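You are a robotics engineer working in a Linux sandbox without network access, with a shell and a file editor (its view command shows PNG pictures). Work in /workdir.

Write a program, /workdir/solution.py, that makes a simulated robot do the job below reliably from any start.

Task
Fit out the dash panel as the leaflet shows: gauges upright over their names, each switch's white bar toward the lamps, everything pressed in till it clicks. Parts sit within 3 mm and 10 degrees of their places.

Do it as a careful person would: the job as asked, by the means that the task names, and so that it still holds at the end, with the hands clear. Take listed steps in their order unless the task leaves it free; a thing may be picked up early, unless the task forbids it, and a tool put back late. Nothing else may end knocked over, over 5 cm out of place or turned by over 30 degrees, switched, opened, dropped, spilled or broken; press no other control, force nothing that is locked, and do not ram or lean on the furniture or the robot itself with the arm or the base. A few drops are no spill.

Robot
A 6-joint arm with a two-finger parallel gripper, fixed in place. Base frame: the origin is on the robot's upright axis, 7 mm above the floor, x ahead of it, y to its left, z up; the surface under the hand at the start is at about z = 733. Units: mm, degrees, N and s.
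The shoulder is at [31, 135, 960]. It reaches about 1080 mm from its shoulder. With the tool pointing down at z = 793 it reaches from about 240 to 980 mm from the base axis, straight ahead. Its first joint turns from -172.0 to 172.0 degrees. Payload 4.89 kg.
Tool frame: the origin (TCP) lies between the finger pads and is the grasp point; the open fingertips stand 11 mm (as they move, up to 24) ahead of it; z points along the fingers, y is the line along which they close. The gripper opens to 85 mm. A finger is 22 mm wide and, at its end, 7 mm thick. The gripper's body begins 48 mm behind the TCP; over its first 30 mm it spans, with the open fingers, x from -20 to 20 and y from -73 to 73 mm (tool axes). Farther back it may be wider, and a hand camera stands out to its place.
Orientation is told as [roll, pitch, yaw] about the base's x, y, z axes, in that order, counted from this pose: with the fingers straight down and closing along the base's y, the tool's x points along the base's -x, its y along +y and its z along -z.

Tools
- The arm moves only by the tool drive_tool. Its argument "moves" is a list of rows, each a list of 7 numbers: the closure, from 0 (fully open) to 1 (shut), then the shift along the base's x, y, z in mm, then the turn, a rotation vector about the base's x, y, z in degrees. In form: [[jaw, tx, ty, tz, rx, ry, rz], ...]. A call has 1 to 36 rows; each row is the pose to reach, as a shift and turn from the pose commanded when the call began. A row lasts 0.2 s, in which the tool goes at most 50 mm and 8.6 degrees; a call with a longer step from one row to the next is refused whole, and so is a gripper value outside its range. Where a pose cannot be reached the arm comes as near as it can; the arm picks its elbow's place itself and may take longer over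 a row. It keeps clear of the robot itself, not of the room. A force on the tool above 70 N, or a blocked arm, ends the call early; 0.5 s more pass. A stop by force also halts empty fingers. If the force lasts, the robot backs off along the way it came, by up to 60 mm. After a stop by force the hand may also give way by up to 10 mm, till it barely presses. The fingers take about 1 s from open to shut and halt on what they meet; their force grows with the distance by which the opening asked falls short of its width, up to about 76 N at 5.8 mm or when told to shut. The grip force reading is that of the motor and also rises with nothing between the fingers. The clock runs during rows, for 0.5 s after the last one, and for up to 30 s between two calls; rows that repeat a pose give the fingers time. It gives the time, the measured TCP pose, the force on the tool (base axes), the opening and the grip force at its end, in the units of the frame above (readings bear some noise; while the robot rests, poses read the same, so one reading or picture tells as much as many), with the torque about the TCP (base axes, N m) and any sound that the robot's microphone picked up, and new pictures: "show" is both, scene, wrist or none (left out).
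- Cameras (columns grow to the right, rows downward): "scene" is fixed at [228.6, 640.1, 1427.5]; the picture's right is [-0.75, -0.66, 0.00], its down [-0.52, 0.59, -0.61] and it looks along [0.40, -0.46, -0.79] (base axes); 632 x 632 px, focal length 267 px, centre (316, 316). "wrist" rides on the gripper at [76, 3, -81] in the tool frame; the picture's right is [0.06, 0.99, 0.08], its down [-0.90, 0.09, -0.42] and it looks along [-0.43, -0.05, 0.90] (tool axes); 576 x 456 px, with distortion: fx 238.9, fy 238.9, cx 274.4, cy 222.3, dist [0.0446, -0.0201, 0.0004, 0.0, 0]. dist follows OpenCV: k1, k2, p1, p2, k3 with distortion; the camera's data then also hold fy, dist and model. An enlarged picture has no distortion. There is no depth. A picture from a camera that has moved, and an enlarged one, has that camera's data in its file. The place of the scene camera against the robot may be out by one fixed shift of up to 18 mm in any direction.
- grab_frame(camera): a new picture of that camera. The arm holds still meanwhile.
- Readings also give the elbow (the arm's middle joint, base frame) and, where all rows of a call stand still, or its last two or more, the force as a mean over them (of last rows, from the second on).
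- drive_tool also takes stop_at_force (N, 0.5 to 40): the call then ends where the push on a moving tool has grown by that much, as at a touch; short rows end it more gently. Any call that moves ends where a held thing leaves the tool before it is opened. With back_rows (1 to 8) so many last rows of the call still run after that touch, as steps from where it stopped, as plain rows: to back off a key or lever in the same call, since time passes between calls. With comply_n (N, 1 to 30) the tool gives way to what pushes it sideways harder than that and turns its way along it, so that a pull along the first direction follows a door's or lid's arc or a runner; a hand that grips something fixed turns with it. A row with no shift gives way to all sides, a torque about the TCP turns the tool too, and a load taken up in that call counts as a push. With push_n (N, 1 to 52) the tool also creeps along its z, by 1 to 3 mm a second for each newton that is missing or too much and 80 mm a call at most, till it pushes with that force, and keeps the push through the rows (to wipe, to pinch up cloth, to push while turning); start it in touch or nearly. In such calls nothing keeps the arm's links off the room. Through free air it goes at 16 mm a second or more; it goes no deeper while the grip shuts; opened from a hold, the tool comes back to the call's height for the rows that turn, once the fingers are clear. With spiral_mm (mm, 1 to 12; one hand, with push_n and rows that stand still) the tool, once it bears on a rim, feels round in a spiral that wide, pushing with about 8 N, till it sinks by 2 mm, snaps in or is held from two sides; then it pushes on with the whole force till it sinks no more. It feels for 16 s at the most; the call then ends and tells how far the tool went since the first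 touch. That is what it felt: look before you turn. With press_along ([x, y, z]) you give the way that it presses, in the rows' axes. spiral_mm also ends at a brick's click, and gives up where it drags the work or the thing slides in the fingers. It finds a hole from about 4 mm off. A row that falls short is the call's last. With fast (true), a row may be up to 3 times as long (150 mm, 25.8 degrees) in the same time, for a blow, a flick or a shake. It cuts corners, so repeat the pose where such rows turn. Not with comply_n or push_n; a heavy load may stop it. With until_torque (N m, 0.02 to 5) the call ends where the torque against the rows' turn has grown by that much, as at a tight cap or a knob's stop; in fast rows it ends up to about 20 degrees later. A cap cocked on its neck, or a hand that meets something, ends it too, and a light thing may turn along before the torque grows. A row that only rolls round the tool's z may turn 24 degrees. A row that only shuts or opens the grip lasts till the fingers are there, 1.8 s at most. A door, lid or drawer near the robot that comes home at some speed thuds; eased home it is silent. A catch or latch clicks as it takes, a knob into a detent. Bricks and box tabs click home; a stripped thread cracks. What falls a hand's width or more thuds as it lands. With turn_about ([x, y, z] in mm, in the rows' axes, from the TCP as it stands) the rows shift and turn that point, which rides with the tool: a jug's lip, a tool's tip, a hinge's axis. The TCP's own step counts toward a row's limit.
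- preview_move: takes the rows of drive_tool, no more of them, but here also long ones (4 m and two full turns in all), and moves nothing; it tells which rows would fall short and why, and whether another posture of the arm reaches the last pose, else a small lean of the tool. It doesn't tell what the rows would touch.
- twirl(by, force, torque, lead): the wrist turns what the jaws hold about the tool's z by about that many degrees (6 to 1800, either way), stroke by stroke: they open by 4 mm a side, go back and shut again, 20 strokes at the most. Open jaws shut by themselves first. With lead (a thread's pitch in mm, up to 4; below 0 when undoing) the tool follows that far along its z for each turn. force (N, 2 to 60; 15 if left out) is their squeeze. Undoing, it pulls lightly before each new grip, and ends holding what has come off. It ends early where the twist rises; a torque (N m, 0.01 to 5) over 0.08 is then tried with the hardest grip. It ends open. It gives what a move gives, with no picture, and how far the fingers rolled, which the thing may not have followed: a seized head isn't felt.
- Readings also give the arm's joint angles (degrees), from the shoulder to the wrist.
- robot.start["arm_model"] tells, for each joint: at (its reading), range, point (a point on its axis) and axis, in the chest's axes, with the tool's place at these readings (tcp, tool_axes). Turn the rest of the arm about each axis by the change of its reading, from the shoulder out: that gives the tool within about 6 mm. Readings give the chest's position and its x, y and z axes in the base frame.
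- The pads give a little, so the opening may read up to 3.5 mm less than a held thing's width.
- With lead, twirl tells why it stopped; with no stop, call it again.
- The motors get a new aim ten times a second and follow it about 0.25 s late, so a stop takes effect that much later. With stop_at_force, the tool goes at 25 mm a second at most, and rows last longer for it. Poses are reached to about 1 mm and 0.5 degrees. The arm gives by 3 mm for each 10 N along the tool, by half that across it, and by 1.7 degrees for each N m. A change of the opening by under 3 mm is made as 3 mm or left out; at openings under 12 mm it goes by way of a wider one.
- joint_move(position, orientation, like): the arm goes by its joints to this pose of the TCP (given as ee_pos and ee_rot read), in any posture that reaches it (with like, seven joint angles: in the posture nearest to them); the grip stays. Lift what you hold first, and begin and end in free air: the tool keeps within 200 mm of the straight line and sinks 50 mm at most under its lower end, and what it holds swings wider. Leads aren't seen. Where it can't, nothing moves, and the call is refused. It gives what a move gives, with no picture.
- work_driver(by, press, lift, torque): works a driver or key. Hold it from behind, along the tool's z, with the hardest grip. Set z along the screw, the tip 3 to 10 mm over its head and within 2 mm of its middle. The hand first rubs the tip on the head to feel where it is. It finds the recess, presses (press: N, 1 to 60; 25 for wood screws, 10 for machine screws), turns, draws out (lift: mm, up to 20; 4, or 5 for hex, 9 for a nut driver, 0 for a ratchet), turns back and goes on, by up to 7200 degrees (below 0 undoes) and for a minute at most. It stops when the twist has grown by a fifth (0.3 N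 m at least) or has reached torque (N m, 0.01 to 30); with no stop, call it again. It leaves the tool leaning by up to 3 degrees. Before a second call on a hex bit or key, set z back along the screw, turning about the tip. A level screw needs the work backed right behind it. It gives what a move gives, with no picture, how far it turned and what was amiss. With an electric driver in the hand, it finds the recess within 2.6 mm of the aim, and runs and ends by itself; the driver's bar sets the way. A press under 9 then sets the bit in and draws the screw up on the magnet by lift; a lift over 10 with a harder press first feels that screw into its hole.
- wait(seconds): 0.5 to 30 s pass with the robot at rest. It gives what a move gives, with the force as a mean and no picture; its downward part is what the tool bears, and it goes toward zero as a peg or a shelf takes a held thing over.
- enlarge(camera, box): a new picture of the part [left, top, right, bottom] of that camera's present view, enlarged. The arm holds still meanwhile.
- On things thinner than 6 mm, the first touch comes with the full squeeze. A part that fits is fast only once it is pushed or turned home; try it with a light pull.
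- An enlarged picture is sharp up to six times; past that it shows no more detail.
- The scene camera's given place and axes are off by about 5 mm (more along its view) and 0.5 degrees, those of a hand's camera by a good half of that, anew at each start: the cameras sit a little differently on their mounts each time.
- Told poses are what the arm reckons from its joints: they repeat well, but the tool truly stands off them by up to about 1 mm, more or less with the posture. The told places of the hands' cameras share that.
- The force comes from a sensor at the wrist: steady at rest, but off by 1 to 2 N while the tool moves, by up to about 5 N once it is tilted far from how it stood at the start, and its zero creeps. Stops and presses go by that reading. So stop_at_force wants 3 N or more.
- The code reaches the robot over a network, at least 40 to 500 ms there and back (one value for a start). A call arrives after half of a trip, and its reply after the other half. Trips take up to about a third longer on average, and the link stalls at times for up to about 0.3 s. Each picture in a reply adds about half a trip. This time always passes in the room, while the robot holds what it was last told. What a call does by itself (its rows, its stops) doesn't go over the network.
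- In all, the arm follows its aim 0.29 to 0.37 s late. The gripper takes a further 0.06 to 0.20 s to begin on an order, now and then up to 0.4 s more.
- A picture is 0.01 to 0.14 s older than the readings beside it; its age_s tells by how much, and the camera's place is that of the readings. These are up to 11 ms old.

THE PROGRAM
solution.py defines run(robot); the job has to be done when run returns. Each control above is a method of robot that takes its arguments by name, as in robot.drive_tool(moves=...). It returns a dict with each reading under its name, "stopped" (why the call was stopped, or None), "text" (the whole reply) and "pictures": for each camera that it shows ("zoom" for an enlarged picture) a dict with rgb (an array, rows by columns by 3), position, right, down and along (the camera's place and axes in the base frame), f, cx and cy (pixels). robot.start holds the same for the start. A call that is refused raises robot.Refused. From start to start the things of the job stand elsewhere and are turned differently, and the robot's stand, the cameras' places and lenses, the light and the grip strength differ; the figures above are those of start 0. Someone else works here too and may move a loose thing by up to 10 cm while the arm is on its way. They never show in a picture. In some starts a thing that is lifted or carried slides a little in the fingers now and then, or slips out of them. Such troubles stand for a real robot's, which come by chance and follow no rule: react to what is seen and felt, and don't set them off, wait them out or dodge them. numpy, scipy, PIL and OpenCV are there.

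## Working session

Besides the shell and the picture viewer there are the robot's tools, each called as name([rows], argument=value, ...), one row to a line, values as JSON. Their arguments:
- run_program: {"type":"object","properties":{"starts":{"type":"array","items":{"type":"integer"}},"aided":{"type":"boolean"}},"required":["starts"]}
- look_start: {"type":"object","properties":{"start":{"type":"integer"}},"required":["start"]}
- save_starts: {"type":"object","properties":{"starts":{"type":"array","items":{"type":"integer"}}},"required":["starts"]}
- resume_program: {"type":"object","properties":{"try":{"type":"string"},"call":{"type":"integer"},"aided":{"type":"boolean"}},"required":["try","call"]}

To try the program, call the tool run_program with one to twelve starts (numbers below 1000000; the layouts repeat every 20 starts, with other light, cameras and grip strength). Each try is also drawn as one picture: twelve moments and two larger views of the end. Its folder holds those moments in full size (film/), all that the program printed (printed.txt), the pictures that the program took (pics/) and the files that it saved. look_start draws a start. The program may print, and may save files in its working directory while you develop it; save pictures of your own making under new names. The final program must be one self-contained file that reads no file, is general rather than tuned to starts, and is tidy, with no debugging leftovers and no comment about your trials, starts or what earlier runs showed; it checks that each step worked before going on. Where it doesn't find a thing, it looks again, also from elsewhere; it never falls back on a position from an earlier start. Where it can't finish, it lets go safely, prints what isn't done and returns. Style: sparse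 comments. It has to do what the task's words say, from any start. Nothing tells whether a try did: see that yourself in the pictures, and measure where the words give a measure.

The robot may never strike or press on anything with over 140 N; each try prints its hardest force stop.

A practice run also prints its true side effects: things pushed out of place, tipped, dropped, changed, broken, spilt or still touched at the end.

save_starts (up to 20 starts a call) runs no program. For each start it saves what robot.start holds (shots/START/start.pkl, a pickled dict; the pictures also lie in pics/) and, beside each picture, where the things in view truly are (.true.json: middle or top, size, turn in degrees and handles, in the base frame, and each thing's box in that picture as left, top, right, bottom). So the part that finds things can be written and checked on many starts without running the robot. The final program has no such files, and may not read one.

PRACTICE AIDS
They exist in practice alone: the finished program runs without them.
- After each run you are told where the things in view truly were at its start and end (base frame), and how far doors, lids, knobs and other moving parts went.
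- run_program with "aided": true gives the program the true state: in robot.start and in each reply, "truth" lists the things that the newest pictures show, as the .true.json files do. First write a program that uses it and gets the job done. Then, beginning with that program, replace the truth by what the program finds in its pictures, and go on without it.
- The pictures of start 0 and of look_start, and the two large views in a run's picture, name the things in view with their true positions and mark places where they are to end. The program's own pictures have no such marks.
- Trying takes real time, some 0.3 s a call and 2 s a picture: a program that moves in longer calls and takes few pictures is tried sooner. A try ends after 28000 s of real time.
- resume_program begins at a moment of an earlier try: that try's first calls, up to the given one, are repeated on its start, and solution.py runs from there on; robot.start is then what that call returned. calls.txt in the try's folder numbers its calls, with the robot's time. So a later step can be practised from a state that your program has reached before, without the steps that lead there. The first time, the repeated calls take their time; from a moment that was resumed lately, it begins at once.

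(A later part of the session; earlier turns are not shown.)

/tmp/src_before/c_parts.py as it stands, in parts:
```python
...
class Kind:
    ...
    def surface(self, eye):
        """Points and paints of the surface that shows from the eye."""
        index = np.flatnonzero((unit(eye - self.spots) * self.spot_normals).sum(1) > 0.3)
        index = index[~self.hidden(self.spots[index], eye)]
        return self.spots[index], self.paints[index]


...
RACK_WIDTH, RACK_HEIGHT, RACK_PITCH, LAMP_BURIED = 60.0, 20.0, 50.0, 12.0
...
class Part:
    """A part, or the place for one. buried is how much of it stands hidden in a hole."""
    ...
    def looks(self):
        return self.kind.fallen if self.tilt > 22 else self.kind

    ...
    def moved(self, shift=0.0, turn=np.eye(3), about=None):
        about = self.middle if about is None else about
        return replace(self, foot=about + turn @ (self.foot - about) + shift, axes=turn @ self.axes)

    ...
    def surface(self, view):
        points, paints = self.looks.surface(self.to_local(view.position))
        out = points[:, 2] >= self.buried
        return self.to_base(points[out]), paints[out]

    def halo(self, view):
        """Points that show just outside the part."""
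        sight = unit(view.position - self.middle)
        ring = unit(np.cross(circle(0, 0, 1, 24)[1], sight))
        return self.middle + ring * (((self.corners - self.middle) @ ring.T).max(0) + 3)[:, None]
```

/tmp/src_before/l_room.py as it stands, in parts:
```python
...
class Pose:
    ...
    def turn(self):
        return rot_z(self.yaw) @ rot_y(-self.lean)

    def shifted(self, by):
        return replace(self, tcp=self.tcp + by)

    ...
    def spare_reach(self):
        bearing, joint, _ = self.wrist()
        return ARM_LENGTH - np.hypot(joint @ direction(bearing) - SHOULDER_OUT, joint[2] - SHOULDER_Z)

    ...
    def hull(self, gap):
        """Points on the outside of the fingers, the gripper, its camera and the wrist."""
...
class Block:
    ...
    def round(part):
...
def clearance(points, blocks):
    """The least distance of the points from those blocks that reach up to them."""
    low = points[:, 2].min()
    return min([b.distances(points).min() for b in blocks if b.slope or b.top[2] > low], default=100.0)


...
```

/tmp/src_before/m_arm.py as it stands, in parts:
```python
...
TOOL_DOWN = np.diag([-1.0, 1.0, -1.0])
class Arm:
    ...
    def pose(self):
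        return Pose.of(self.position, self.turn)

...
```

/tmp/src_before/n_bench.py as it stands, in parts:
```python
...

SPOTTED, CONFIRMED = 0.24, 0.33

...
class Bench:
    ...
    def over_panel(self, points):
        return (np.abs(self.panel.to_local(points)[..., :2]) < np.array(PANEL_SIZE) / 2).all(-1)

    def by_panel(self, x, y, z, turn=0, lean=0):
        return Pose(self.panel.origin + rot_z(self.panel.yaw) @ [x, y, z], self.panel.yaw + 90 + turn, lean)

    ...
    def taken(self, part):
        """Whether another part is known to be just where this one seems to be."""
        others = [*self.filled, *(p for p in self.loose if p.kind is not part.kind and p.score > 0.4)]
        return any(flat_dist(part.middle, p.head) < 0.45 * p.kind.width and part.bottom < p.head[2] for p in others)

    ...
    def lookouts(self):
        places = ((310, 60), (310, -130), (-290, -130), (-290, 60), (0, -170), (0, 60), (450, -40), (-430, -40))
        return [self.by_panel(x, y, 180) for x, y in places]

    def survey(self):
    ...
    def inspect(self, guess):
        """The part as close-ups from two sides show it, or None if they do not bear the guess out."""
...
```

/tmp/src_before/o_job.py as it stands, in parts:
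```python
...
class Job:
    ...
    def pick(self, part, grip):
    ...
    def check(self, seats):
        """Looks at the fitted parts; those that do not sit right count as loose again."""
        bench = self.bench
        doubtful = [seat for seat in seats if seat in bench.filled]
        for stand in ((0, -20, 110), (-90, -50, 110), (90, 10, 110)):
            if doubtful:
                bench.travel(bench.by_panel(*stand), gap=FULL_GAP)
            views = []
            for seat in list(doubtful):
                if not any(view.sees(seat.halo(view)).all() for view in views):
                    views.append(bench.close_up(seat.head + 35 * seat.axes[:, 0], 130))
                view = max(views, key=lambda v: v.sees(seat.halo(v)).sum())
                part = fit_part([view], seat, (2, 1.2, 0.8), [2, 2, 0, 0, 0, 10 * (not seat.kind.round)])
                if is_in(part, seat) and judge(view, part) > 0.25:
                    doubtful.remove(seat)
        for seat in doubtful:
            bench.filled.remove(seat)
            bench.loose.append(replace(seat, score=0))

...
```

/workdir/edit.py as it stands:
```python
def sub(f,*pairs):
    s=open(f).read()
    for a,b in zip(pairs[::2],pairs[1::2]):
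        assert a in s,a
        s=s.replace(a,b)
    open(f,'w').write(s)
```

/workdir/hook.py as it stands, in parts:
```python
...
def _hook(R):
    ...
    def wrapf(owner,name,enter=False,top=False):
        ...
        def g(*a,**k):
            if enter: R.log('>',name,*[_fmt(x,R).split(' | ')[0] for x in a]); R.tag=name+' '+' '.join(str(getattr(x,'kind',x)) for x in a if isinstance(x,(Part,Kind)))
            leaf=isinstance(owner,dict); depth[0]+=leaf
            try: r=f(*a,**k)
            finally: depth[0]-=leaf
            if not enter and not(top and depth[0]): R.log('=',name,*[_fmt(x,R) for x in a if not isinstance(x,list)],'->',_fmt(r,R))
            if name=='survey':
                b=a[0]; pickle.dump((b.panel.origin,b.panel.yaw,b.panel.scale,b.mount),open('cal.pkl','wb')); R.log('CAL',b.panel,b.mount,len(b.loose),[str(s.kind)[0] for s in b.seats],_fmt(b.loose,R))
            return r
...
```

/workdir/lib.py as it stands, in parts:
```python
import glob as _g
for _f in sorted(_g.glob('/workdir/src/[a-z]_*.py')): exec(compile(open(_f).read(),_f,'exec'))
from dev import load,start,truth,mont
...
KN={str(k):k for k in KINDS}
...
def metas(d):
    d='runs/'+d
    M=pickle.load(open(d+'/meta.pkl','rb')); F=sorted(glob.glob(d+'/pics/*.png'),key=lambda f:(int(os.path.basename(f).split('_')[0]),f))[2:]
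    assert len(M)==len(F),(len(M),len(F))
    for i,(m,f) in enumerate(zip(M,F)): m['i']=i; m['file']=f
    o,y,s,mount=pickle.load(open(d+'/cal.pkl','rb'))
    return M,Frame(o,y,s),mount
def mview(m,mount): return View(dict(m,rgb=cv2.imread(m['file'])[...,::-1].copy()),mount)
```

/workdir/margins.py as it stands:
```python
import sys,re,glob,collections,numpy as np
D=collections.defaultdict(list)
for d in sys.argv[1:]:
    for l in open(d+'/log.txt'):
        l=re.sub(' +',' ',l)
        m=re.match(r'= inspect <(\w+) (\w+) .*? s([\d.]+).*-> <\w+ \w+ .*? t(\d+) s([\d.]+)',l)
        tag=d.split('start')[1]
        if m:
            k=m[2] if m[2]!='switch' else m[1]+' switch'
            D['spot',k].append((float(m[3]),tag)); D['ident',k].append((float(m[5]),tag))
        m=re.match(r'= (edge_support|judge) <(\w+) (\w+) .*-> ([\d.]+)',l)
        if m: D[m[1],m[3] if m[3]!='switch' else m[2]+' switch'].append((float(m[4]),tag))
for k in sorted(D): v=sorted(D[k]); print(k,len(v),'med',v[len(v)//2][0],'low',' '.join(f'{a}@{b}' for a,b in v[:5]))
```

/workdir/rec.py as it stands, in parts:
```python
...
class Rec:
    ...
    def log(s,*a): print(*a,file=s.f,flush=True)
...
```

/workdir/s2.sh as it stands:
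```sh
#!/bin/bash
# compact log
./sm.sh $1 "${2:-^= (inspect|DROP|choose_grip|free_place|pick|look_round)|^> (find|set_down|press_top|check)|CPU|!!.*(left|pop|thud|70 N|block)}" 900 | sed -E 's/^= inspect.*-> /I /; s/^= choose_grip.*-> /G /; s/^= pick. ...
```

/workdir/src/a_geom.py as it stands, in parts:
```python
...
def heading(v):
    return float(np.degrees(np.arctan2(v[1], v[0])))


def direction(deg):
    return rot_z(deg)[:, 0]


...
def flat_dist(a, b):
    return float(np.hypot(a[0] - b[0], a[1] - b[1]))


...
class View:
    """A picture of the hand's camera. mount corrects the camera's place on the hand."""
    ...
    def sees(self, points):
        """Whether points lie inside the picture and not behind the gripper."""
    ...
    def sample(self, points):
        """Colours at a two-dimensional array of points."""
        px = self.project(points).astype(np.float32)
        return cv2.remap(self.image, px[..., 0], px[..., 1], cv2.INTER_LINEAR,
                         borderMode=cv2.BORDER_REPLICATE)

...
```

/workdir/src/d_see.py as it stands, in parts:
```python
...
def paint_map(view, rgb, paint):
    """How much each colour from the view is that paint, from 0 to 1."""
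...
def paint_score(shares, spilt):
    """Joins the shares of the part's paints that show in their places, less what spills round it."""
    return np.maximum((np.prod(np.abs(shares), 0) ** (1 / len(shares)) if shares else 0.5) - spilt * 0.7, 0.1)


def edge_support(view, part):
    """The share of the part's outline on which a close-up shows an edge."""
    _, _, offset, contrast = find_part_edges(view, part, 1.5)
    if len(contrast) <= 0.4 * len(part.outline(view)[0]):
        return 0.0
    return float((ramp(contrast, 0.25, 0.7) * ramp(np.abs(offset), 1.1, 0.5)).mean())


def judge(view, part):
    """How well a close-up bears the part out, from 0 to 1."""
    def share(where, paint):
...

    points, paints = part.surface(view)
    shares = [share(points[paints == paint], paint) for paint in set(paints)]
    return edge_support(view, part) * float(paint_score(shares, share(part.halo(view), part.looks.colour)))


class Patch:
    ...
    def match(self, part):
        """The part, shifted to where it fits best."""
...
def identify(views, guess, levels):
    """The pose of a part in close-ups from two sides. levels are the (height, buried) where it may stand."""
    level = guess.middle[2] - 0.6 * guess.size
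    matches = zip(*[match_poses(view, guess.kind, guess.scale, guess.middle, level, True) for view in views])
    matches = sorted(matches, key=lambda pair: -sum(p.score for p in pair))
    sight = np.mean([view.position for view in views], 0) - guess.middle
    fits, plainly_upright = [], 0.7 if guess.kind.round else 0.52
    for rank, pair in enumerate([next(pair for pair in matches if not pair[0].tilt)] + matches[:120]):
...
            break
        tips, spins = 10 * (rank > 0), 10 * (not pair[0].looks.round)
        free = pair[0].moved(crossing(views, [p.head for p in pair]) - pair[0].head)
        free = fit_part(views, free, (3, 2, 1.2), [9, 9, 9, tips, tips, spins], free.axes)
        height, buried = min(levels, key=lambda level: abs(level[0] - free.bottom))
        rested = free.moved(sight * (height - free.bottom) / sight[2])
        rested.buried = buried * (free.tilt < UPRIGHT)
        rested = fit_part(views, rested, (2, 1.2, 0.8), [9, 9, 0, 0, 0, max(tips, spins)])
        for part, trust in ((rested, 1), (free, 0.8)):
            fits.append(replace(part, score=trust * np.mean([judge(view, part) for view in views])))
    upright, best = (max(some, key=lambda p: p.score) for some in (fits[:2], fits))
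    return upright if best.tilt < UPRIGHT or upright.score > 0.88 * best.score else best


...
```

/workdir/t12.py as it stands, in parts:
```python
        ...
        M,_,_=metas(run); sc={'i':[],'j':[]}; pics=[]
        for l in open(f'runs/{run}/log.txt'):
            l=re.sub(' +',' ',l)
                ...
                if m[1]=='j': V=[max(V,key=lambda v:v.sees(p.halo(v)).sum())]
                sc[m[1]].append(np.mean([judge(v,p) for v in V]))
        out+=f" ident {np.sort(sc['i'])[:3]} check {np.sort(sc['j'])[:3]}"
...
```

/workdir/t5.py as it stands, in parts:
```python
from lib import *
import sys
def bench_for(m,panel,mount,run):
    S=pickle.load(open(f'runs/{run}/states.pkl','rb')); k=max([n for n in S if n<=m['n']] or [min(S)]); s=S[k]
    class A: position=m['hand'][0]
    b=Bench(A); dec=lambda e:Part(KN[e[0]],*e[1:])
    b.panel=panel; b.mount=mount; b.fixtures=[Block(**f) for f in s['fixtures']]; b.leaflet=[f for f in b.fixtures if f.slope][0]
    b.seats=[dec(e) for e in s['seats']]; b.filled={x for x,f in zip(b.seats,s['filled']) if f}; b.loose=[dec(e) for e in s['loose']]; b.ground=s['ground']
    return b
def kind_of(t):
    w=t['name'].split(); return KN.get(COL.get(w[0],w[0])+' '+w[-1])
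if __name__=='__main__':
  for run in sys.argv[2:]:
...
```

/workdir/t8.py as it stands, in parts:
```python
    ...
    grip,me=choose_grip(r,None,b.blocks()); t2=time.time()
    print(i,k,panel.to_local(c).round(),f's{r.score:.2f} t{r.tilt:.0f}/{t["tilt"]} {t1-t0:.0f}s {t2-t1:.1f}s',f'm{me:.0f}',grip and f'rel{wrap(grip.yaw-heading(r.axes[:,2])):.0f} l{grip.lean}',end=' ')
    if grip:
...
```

```bash
cd /workdir && cat > e1.py <<'EOF'
from edit import sub
sub('src/d_see.py','''def judge(view, part):
    """How well a close-up bears the part out, from 0 to 1."""
    def share(where, paint):
        return paint_map(view, view.sample(where[None]), paint).mean()

    points, paints = part.surface(view)
    shares = [share(points[paints == paint], paint) for paint in set(paints)]
    return edge_support(view, part) * float(paint_score(shares, share(part.halo(view), part.looks.colour)))
''','''def paint_support(view, part):
    def share(where, paint):
        return paint_map(view, view.sample(where[None]), paint).mean()

    points, paints = part.surface(view)
    shares = [share(points[paints == paint], paint) for paint in set(paints)]
    return float(paint_score(shares, share(part.halo(view), part.looks.colour)))


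def judge(views, part):
    """How well close-ups bear the part out, from 0 to 1. Glare may wash out the paints in some of them."""
    return np.mean([edge_support(view, part) for view in views]) * max(paint_support(view, part) for view in views)
''',"trust * np.mean([judge(view, part) for view in views])","trust * judge(views, part)",
"    fits, plainly_upright = [], 0.7 if guess.kind.round else 0.52\n","    fits = []\n",
"if rank > 8 and (fits[0].score > plainly_upright or not 0.22 < max(p.score for p in fits) < 0.66):","if rank > 8 and not 0.22 < max(p.score for p in fits) < 0.66:")
sub('src/o_job.py',"judge(view, part)","judge([view], part)")
sub('t12.py',"np.mean([judge(v,p) for v in V])","judge(V,p)")
EOF
python e1.py; cat > t13.py <<'EOF'
# re-run identify on all recorded inspections of fallen / false guesses
import sys,re
SRC=sys.argv[1]
exec(open('lib.py').read().replace('/workdir/src',SRC)); exec(open('t5.py').read().replace('from lib import *','').split("if __name__")[0])
for run in sys.argv[2:]:
    M,panel,mount=metas(run); seen={}; table=panel.origin[2]-66*panel.scale
    for l in open(f'runs/{run}/log.txt'):
        l=re.sub(' +',' ',l)
        if l.startswith(' # pic'): pic=int(l.split()[2])
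        m=re.match(r'= identify <(\w+ \w+) \[(.*?)\] y(\S+) t(\d+) .*-> <.*? t(\d+) s([\d.]+)',l)
        if not m or (m[5]=='0' and float(m[6])>0.66): continue
        c=np.array(m[2].split(),float); k=KN[m[1]]
        key=(m[1],tuple(np.round(c[:2]/40)))
        if key in seen: continue
        seen[key]=1
        V=[mview(M[i],mount) for i in (pic-1,pic)]; b=bench_for(M[pic],panel,mount,run)
        guess=Part(k,c,np.eye(3),panel.scale); guess=guess.moved(c-guess.middle)
        levels = [(b.table, 0), (b.table + RACK_HEIGHT * guess.scale, 0), (b.face, 0)]
        if b.over_panel(guess.middle): levels = [(b.face, 0), (b.face - guess.kind.sunk * guess.scale + 0.6, guess.kind.sunk)]
        elif guess.kind.name == "lamp": levels.append((b.rack_floor, LAMP_BURIED))
        r=identify(V,guess,levels)
        T=[t for t in (M[pic]['truth'] or [])+(M[pic-1]['truth'] or []) if kind_of(t) and (kind_of(t) is k or (k.name=='gauge'==kind_of(t).name and t['tilt']>20))]
        t=min(T,key=lambda t:flat_dist(t['centre'],c),default=None)
        ok=t and flat_dist(t['centre'],c)<30
        print(run[-2:],pic,k,f's{r.score:.2f} t{r.tilt:.0f}','taken' if b.taken(r) else '',f"true t{t['tilt']} e{np.linalg.norm(r.middle-t['centre']):.0f}" if ok else 'FALSE',flush=True)
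EOF
R="016_start11 016_start12 017_start13 017_start14 020_start15 020_start16"
(timeout 3000 python t13.py /tmp/src_before $R > v/before.txt 2>&1 &) ; timeout 3000 python t13.py /workdir/src $R > v/after.txt 2>&1; sleep 20; wc -l v/before.txt v/after.txt
```

```text
Still running in the background as job /tmp/bash_jobs.1000/fc82d715449c (pid 4986).
```

```bash
cd /workdir && cat > t9.py <<'EOF'
from t5 import *
for run in ['020_start18','020_start22','020_start23']:
    M,panel,mount=metas(run); m=M[7]; b=bench_for(m,panel,mount,run)
    tcp,axes,_=m['hand']
    for stand in [(0,-20,110),(-90,-50,110),(90,10,110),(0,20,130),(0,30,120),(-80,20,120),(80,20,120),(-90,30,130),(90,30,130),(0,40,140)]:
        p=b.by_panel(*stand); A=p.turn@TOOL_DOWN; R=A@axes.T
        pic=dict(m,rgb=np.zeros((456,576,3),np.uint8),position=p.tcp+R@(m['position']-tcp),hand=(p.tcp,A,85),**{k:R@np.array(m[k]) for k in('right','down','along')})
        v=View(pic,mount)
        print(run,stand,''.join(str(int(9*v.sees(s.halo(v)).mean())) for s in b.seats),round(clearance(p.hull(85),[b.leaflet])))
EOF
python t9.py
```

```text
020_start18 (0, -20, 110) 699699999999996 269
020_start18 (-90, -50, 110) 983399889999490 297
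020_start18 (90, 10, 110) 978999999999939 242
020_start18 (0, 20, 130) 899899999999995 226
020_start18 (0, 30, 120) 999999996677994 209
020_start18 (-80, 20, 120) 997599959996290 212
020_start18 (80, 20, 120) 989999999999949 232
020_start18 (-90, 30, 130) 999499947996090 202
020_start18 (90, 30, 130) 999999996777749 225
020_start18 (0, 40, 140) 999999996666675 205
020_start22 (0, -20, 110) 699699999999979 247
020_start22 (-90, -50, 110) 773599999999999 286
020_start22 (90, 10, 110) 579969993799909 211
020_start22 (0, 20, 130) 799899999999979 204
020_start22 (0, 30, 120) 899999999999959 187
020_start22 (-80, 20, 120) 997999999999996 200
020_start22 (80, 20, 120) 679989994999909 203
020_start22 (-90, 30, 130) 999999999999995 192
020_start22 (90, 30, 130) 699979993999909 195
020_start22 (0, 40, 140) 999999999999979 184
020_start23 (0, -20, 110) 699699999999999 285
020_start23 (-90, -50, 110) 993499899999999 299
020_start23 (90, 10, 110) 978999999999949 270
020_start23 (0, 20, 130) 999999999999999 242
020_start23 (0, 30, 120) 999999999999999 226
020_start23 (-80, 20, 120) 998999999999995 217
020_start23 (80, 20, 120) 989999999999969 259
020_start23 (-90, 30, 130) 999999999999995 207
020_start23 (90, 30, 130) 999999999999969 253
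020_start23 (0, 40, 140) 999999999999999 222
```

```bash
cd /workdir && sleep 30; wc -l v/before.txt v/after.txt; paste -d'|' v/before.txt <(cut -d' ' -f5- v/after.txt) | sed 's/ true / T/g; s/  */ /g'
```

```text
  195 v/before.txt
  195 v/after.txt
  390 total
11 18 yellow gauge s0.18 t32 FALSE|s0.27 t84 FALSE
11 20 yellow gauge s0.38 t117 Tt53 e16|s0.40 t145 Tt53 e16
11 22 yellow gauge s0.15 t148 FALSE|s0.15 t85 FALSE
11 25 yellow gauge s0.15 t82 FALSE|s0.25 t81 FALSE
11 27 yellow gauge s0.15 t58 FALSE|s0.27 t59 FALSE
11 31 yellow gauge s0.13 t58 FALSE|s0.20 t55 FALSE
11 33 yellow gauge s0.14 t57 FALSE|s0.15 t57 FALSE
11 35 yellow gauge s0.26 t57 FALSE|s0.34 t58 FALSE
11 48 yellow gauge s0.09 t56 FALSE|s0.13 t58 FALSE
11 65 yellow gauge s0.13 t57 FALSE|s0.16 t146 FALSE
11 71 yellow gauge s0.15 t56 FALSE|s0.17 t56 FALSE
11 92 yellow gauge s0.16 t83 FALSE|s0.16 t83 FALSE
11 108 green gauge s0.10 t58 FALSE|s0.09 t58 FALSE
11 110 green gauge s0.07 t58 FALSE|s0.09 t57 FALSE
11 112 green gauge s0.37 t145 taken FALSE|s0.42 t28 taken FALSE
11 115 green gauge s0.04 t85 FALSE|s0.04 t86 FALSE
11 117 green gauge s0.12 t146 FALSE|s0.15 t57 FALSE
11 119 green gauge s0.12 t147 FALSE|s0.09 t57 FALSE
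11 122 green gauge s0.10 t144 FALSE|s0.11 t148 FALSE
11 124 green gauge s0.14 t32 FALSE|s0.19 t32 FALSE
11 126 green gauge s0.04 t87 FALSE|s0.12 t114 FALSE
11 129 green gauge s0.05 t178 FALSE|s0.06 t179 FALSE
11 131 green gauge s0.10 t86 FALSE|s0.12 t85 FALSE
11 133 green gauge s0.17 t54 FALSE|s0.26 t56 FALSE
11 136 green gauge s0.19 t115 FALSE|s0.19 t115 FALSE
11 143 green gauge s0.11 t114 FALSE|s0.13 t115 FALSE
11 145 green gauge s0.11 t147 FALSE|s0.13 t115 FALSE
11 147 green gauge s0.17 t55 FALSE|s0.21 t54 FALSE
11 182 green lamp s0.92 t79 Tt81 e1|s0.92 t79 Tt81 e1
11 187 green lamp s0.87 t78 Tt81 e1|s0.88 t78 Tt81 e1
11 202 red lamp s0.89 t78 Tt81 e2|s0.93 t78 Tt81 e2
11 207 red lamp s0.87 t80 Tt81 e1|s0.89 t80 Tt81 e1
11 222 blue lamp s0.93 t77 Tt81 e1|s0.94 t77 Tt81 e1
11 240 orange lamp s0.92 t77 Tt81 e1|s0.92 t77 Tt81 e1
11 256 yellow gauge s0.26 t26 taken FALSE|s0.28 t26 taken FALSE
11 265 yellow gauge s0.38 t25 taken FALSE|s0.44 t22 taken FALSE
11 267 yellow gauge s0.14 t144 FALSE|s0.19 t30 FALSE
11 269 yellow gauge s0.12 t86 FALSE|s0.18 t87 FALSE
11 276 green gauge s0.36 t34 taken FALSE|s0.35 t30 taken FALSE
11 278 green gauge s0.20 t28 taken FALSE|s0.29 t145 FALSE
11 281 green gauge s0.07 t57 FALSE|s0.07 t57 FALSE
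11 283 green gauge s0.10 t57 FALSE|s0.11 t57 FALSE
11 285 green gauge s0.07 t86 FALSE|s0.11 t85 FALSE
11 288 green gauge s0.39 t85 Tt83 e5|s0.49 t84 Tt83 e6
11 290 green gauge s0.34 t30 FALSE|s0.24 t31 FALSE
11 299 green gauge s0.51 t85 FALSE|s0.46 t85 FALSE
11 303 green gauge s0.67 t87 Tt86 e1|s0.73 t86 Tt86 e1
11 305 green gauge s0.38 t58 FALSE|s0.40 t83 FALSE
11 309 green gauge s0.11 t56 FALSE|s0.17 t84 FALSE
11 317 green gauge s0.40 t84 Tt83 e5|s0.47 t83 Tt83 e6
11 342 green gauge s0.32 t84 FALSE|s0.29 t33 FALSE
11 349 green gauge s0.09 t118 FALSE|s0.13 t82 FALSE
11 351 green gauge s0.07 t117 FALSE|s0.07 t117 FALSE
11 354 green gauge s0.21 t83 FALSE|s0.30 t83 FALSE
11 450 yellow gauge s0.10 t55 FALSE|s0.18 t144 FALSE
11 462 yellow gauge s0.15 t57 FALSE|s0.31 t143 FALSE
11 469 yellow gauge s0.22 t86 FALSE|s0.18 t87 FALSE
11 507 green gauge s0.12 t86 FALSE|s0.13 t85 FALSE
11 509 green gauge s0.14 t79 taken FALSE|s0.13 t81 taken FALSE
11 518 green gauge s0.34 t35 taken FALSE|s0.33 t35 taken FALSE
11 520 green gauge s0.17 t82 FALSE|s0.19 t117 FALSE
11 681 green gauge s0.69 t86 Tt86 e1|s0.62 t87 Tt86 e1
11 691 blue lamp s0.89 t78 Tt81 e1|s0.90 t78 Tt81 e1
11 715 black switch s0.56 t0 Tt0 e1|s0.75 t0 Tt0 e1
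11 720 black switch s0.56 t0 Tt0 e0|s0.79 t0 Tt0 e0
11 725 black switch s0.58 t0 Tt0 e1|s0.70 t0 Tt0 e1
11 730 black switch s0.70 t84 Tt82 e1|s0.86 t84 Tt82 e1
11 735 black switch s0.53 t0 Tt0 e1|s0.70 t0 Tt0 e1
11 754 black switch s0.63 t0 Tt0 e1|s0.79 t0 Tt0 e1
11 759 black switch s0.60 t0 Tt0 e1|s0.76 t0 Tt0 e1
11 764 black switch s0.74 t170 Tt171 e1|s0.80 t170 Tt171 e1
11 769 black switch s0.72 t78 Tt80 e1|s0.84 t78 Tt80 e1
11 779 black switch s0.45 t83 Tt82 e1|s0.83 t83 Tt82 e1
11 794 cream knob s0.66 t79 Tt81 e1|s0.83 t80 Tt81 e1
11 800 cream knob s0.67 t79 Tt81 e1|s0.82 t79 Tt81 e1
11 835 yellow gauge s0.40 t24 taken FALSE|s0.45 t23 taken FALSE
11 847 yellow gauge s0.72 t83 Tt83 e1|s0.78 t83 Tt83 e1
11 854 yellow gauge s0.16 t115 FALSE|s0.23 t116 FALSE
11 943 yellow gauge s0.35 t84 FALSE|s0.30 t84 FALSE
12 18 yellow gauge s0.10 t57 FALSE|s0.21 t57 FALSE
12 20 yellow gauge s0.10 t151 FALSE|s0.21 t88 FALSE
12 22 yellow gauge s0.53 t25 taken FALSE|s0.55 t24 taken FALSE
12 27 yellow gauge s0.68 t178 Tt180 e2|s0.68 t178 Tt180 e2
12 32 yellow gauge s0.77 t178 Tt180 e2|s0.77 t178 Tt180 e2
12 36 yellow gauge s0.79 t178 Tt180 e2|s0.79 t178 Tt180 e2
12 46 yellow gauge s0.72 t84 Tt84 e1|s0.80 t84 Tt84 e1
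12 71 blue gauge s0.63 t0 Tt0 e1|s0.63 t0 Tt0 e1
12 106 red lamp s0.95 t79 Tt81 e1|s0.95 t79 Tt81 e1
12 121 blue lamp s0.96 t78 Tt81 e1|s0.96 t78 Tt81 e1
12 126 blue lamp s0.93 t77 Tt81 e3|s0.94 t77 Tt81 e3
12 141 orange lamp s0.88 t79 Tt81 e1|s0.89 t79 Tt81 e1
12 146 orange lamp s0.92 t78 Tt81 e2|s0.93 t78 Tt81 e2
12 329 black switch s0.73 t83 Tt82 e1|s0.82 t83 Tt82 e1
12 344 red switch s0.90 t81 Tt82 e1|s0.90 t81 Tt82 e1
12 359 black switch s0.50 t80 Tt82 e1|s0.65 t81 Tt82 e1
12 369 black switch s0.12 t172 FALSE|s0.14 t0 FALSE
12 373 black switch s0.79 t173 Tt171 e1|s0.80 t169 Tt171 e1
12 378 black switch s0.66 t80 Tt80 e1|s0.71 t80 Tt80 e1
12 398 cream knob s0.32 t116 FALSE|s0.35 t116 FALSE
12 406 cream knob s0.10 t76 FALSE|s0.11 t76 FALSE
12 408 cream knob s0.29 t0 FALSE|s0.32 t0 FALSE
12 410 cream knob s0.21 t63 FALSE|s0.26 t63 FALSE
12 415 cream knob s0.04 t28 FALSE|s0.04 t28 FALSE
12 417 cream knob s0.07 t60 Tt0 e20|s0.10 t60 Tt0 e20
12 427 cream knob s0.27 t142 FALSE|s0.32 t118 FALSE
12 431 cream knob s0.21 t59 FALSE|s0.28 t52 FALSE
12 449 orange lamp s0.89 t80 Tt81 e1|s0.90 t80 Tt81 e1
12 465 cream knob s0.05 t43 FALSE|s0.06 t88 FALSE
12 509 cream knob s0.21 t70 FALSE|s0.27 t52 FALSE
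13 13 yellow gauge s0.54 t0 Tt0 e1|s0.70 t0 Tt0 e1
13 18 yellow gauge s0.66 t178 Tt180 e0|s0.66 t177 Tt180 e1
13 23 yellow gauge s0.62 t85 Tt84 e1|s0.71 t85 Tt84 e1
13 28 yellow gauge s0.57 t83 Tt84 e2|s0.72 t83 Tt84 e2
13 43 green gauge s0.64 t179 Tt180 e0|s0.63 t179 Tt180 e1
13 48 green gauge s0.67 t179 Tt180 e1|s0.69 t179 Tt180 e0
13 68 blue gauge s0.24 t53 FALSE|s0.28 t54 FALSE
13 70 blue gauge s0.21 t146 FALSE|s0.28 t115 FALSE
13 72 blue gauge s0.42 t26 taken FALSE|s0.45 t172 taken FALSE
13 77 blue gauge s0.07 t59 FALSE|s0.04 t144 FALSE
13 80 blue gauge s0.13 t86 FALSE|s0.17 t58 FALSE
13 82 blue gauge s0.17 t116 FALSE|s0.25 t111 FALSE
13 84 blue gauge s0.15 t116 FALSE|s0.16 t116 FALSE
13 90 blue gauge s0.12 t54 FALSE|s0.02 t57 FALSE
13 94 blue gauge s0.21 t112 FALSE|s0.21 t113 FALSE
13 97 blue gauge s0.19 t26 taken FALSE|s0.27 t32 taken FALSE
13 99 blue gauge s0.07 t83 FALSE|s0.17 t84 FALSE
13 104 blue gauge s0.06 t83 FALSE|s0.01 t29 FALSE
13 107 blue gauge s0.17 t83 FALSE|s0.15 t116 FALSE
13 111 blue gauge s0.21 t80 FALSE|s0.23 t31 FALSE
13 114 blue gauge s0.09 t109 FALSE|s0.10 t108 FALSE
13 118 blue gauge s0.05 t84 FALSE|s0.01 t87 FALSE
13 139 green lamp s0.61 t66 Tt81 e3|s0.63 t66 Tt81 e3
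13 148 green lamp s0.96 t80 Tt81 e1|s0.96 t80 Tt81 e1
13 163 red lamp s0.86 t80 Tt81 e1|s0.90 t80 Tt81 e1
13 168 red lamp s0.91 t79 Tt81 e1|s0.92 t79 Tt81 e1
13 193 orange lamp s0.93 t77 Tt81 e1|s0.93 t77 Tt81 e1
13 224 black switch s0.78 t83 Tt82 e1|s0.91 t83 Tt82 e1
13 269 cream knob s0.56 t178 Tt180 e1|s0.59 t178 Tt180 e1
13 274 cream knob s0.61 t178 Tt180 e1|s0.67 t178 Tt180 e1
13 299 cream knob s0.67 t79 Tt81 e1|s0.70 t79 Tt81 e1
14 28 green gauge s0.31 t148 Tt68 e3|s0.40 t80 Tt68 e5
14 30 green gauge s0.14 t85 FALSE|s0.16 t146 FALSE
14 32 green gauge s0.20 t113 FALSE|s0.17 t112 FALSE
14 35 green gauge s0.04 t60 FALSE|s0.14 t58 FALSE
14 37 green gauge s0.20 t84 FALSE|s0.30 t57 FALSE
14 39 green gauge s0.24 t80 FALSE|s0.27 t117 FALSE
14 48 green gauge s0.34 t24 taken FALSE|s0.35 t147 taken FALSE
14 50 green gauge s0.22 t29 FALSE|s0.33 t30 FALSE
14 53 green gauge s0.06 t54 FALSE|s0.08 t29 FALSE
14 55 green gauge s0.36 t24 FALSE|s0.41 t174 taken FALSE
14 58 green gauge s0.19 t112 FALSE|s0.20 t113 FALSE
14 60 green gauge s0.29 t84 Tt68 e8|s0.38 t83 Tt68 e7
14 62 green gauge s0.13 t54 FALSE|s0.16 t55 FALSE
14 86 red gauge s0.31 t0 Tt42 e26|s0.40 t0 Tt42 e26
14 88 red gauge s0.24 t58 FALSE|s0.20 t114 FALSE
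14 90 red gauge s0.35 t24 taken FALSE|s0.40 t25 taken FALSE
14 93 red gauge s0.17 t56 FALSE|s0.16 t78 FALSE
14 95 red gauge s0.09 t114 FALSE|s0.20 t111 FALSE
14 97 red gauge s0.19 t26 taken FALSE|s0.32 t61 taken FALSE
14 100 red gauge s0.19 t59 FALSE|s0.21 t58 FALSE
14 102 red gauge s0.10 t107 taken FALSE|s0.12 t111 taken FALSE
14 105 red gauge s0.11 t81 FALSE|s0.13 t81 FALSE
14 108 red gauge s0.34 t34 taken FALSE|s0.38 t29 taken FALSE
14 110 red gauge s0.08 t57 FALSE|s0.19 t57 FALSE
14 112 red gauge s0.32 t38 Tt42 e4|s0.40 t38 Tt42 e4
14 115 red gauge s0.36 t37 FALSE|s0.45 t37 FALSE
14 130 green lamp s0.80 t178 Tt180 e2|s0.80 t178 Tt180 e2
14 139 green lamp s0.78 t177 Tt180 e1|s0.79 t177 Tt180 e1
14 164 red lamp s0.90 t77 Tt81 e1|s0.90 t77 Tt81 e1
14 183 blue lamp s0.95 t76 Tt81 e2|s0.95 t76 Tt81 e2
14 188 blue lamp s0.65 t0 Tt0 e1|s0.67 t0 Tt0 e1
14 198 orange lamp s0.79 t79 Tt81 e1|s0.83 t79 Tt81 e1
14 288 green lamp s0.76 t177 Tt180 e1|s0.79 t177 Tt180 e1
14 380 black switch s0.28 t83 Tt82 e12|s0.34 t80 Tt82 e2
14 383 black switch s0.67 t80 Tt82 e1|s0.86 t81 Tt82 e1
14 388 black switch s0.65 t83 Tt82 e1|s0.73 t83 Tt82 e1
14 398 black switch s0.09 t87 FALSE|s0.19 t51 FALSE
14 402 black switch s0.09 t86 FALSE|s0.14 t86 FALSE
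14 404 black switch s0.20 t108 FALSE|s0.20 t167 FALSE
14 412 black switch s0.05 t80 FALSE|s0.07 t80 FALSE
14 415 black switch s0.15 t108 FALSE|s0.13 t118 FALSE
14 417 black switch s0.14 t0 FALSE|s0.15 t0 FALSE
14 420 black switch s0.07 t112 FALSE|s0.08 t111 FALSE
14 439 cream knob s0.11 t69 FALSE|s0.12 t125 taken FALSE
14 441 cream knob s0.66 t61 Tt63 e2|s0.79 t61 Tt63 e2
14 446 cream knob s0.71 t80 Tt81 e1|s0.73 t80 Tt81 e1
14 520 black switch s0.16 t20 taken FALSE|s0.21 t0 taken FALSE
14 533 cream knob s0.82 t80 Tt81 e1|s0.88 t80 Tt81 e1
14 595 black switch s0.00 t113 FALSE|s0.00 t113 FALSE
15 13 yellow gauge s0.49 t23 Tt0 e6|s0.76 t0 Tt0 e0
16 13 yellow gauge s0.40 t0 Tt0 e1|s0.72 t0 Tt0 e1
16 58 black switch s0.41 t0 Tt0 e1|s0.70 t0 Tt0 e1
16 63 black switch s0.49 t0 Tt0 e1|s0.77 t0 Tt0 e1
16 73 black switch s0.36 t0 Tt0 e1|s0.70 t0 Tt0 e1
16 78 black switch s0.35 t0 Tt0 e1|s0.77 t0 Tt0 e1
```

```bash
cd /workdir && cat > e1.py <<'EOF'
from edit import sub
sub('src/n_bench.py',"0.24, 0.33","0.24, 0.37",
"""        return [self.by_panel(x, y, 180) for x, y in places]
""","""        poses = [self.by_panel(x, y, 180) for x, y in places]
        return [pose.shifted(min(pose.spare_reach() - 10, 0) * direction(heading(pose.tcp))) for pose in poses]
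""")
sub('src/o_job.py',"((0, -20, 110), (-90, -50, 110), (90, 10, 110))","((0, 30, 135), (-80, 15, 125), (80, 15, 125))")
sub('hook.py',"if not isinstance(x,list)]","if not isinstance(x,list)]")
EOF
python e1.py; ./mk.sh; cat > rep.sh <<'EOF'
#!/bin/bash
cd /workdir
for d in runs/$1_*; do r=${d#runs/}; echo "== $r spirals $(grep -c 'first touch' $d/log.txt) tops $(grep -c '^> press_top' $d/log.txt) finds $(grep -c '^> find' $d/log.txt) looks $(grep -c '^= look_round' $d/log.txt) $(grep CPU $d/log.txt | cut -d. -f1)"; ./s2.sh $r '^= (inspect.*None|pick.*False)|^> (set_down)|!!.*(left|pop|thud|70 N|block|reach)' 120 | uniq -c | head -12; done
python margins.py runs/$1_*
EOF
chmod +x rep.sh
```

```text
1655 solution.py
```

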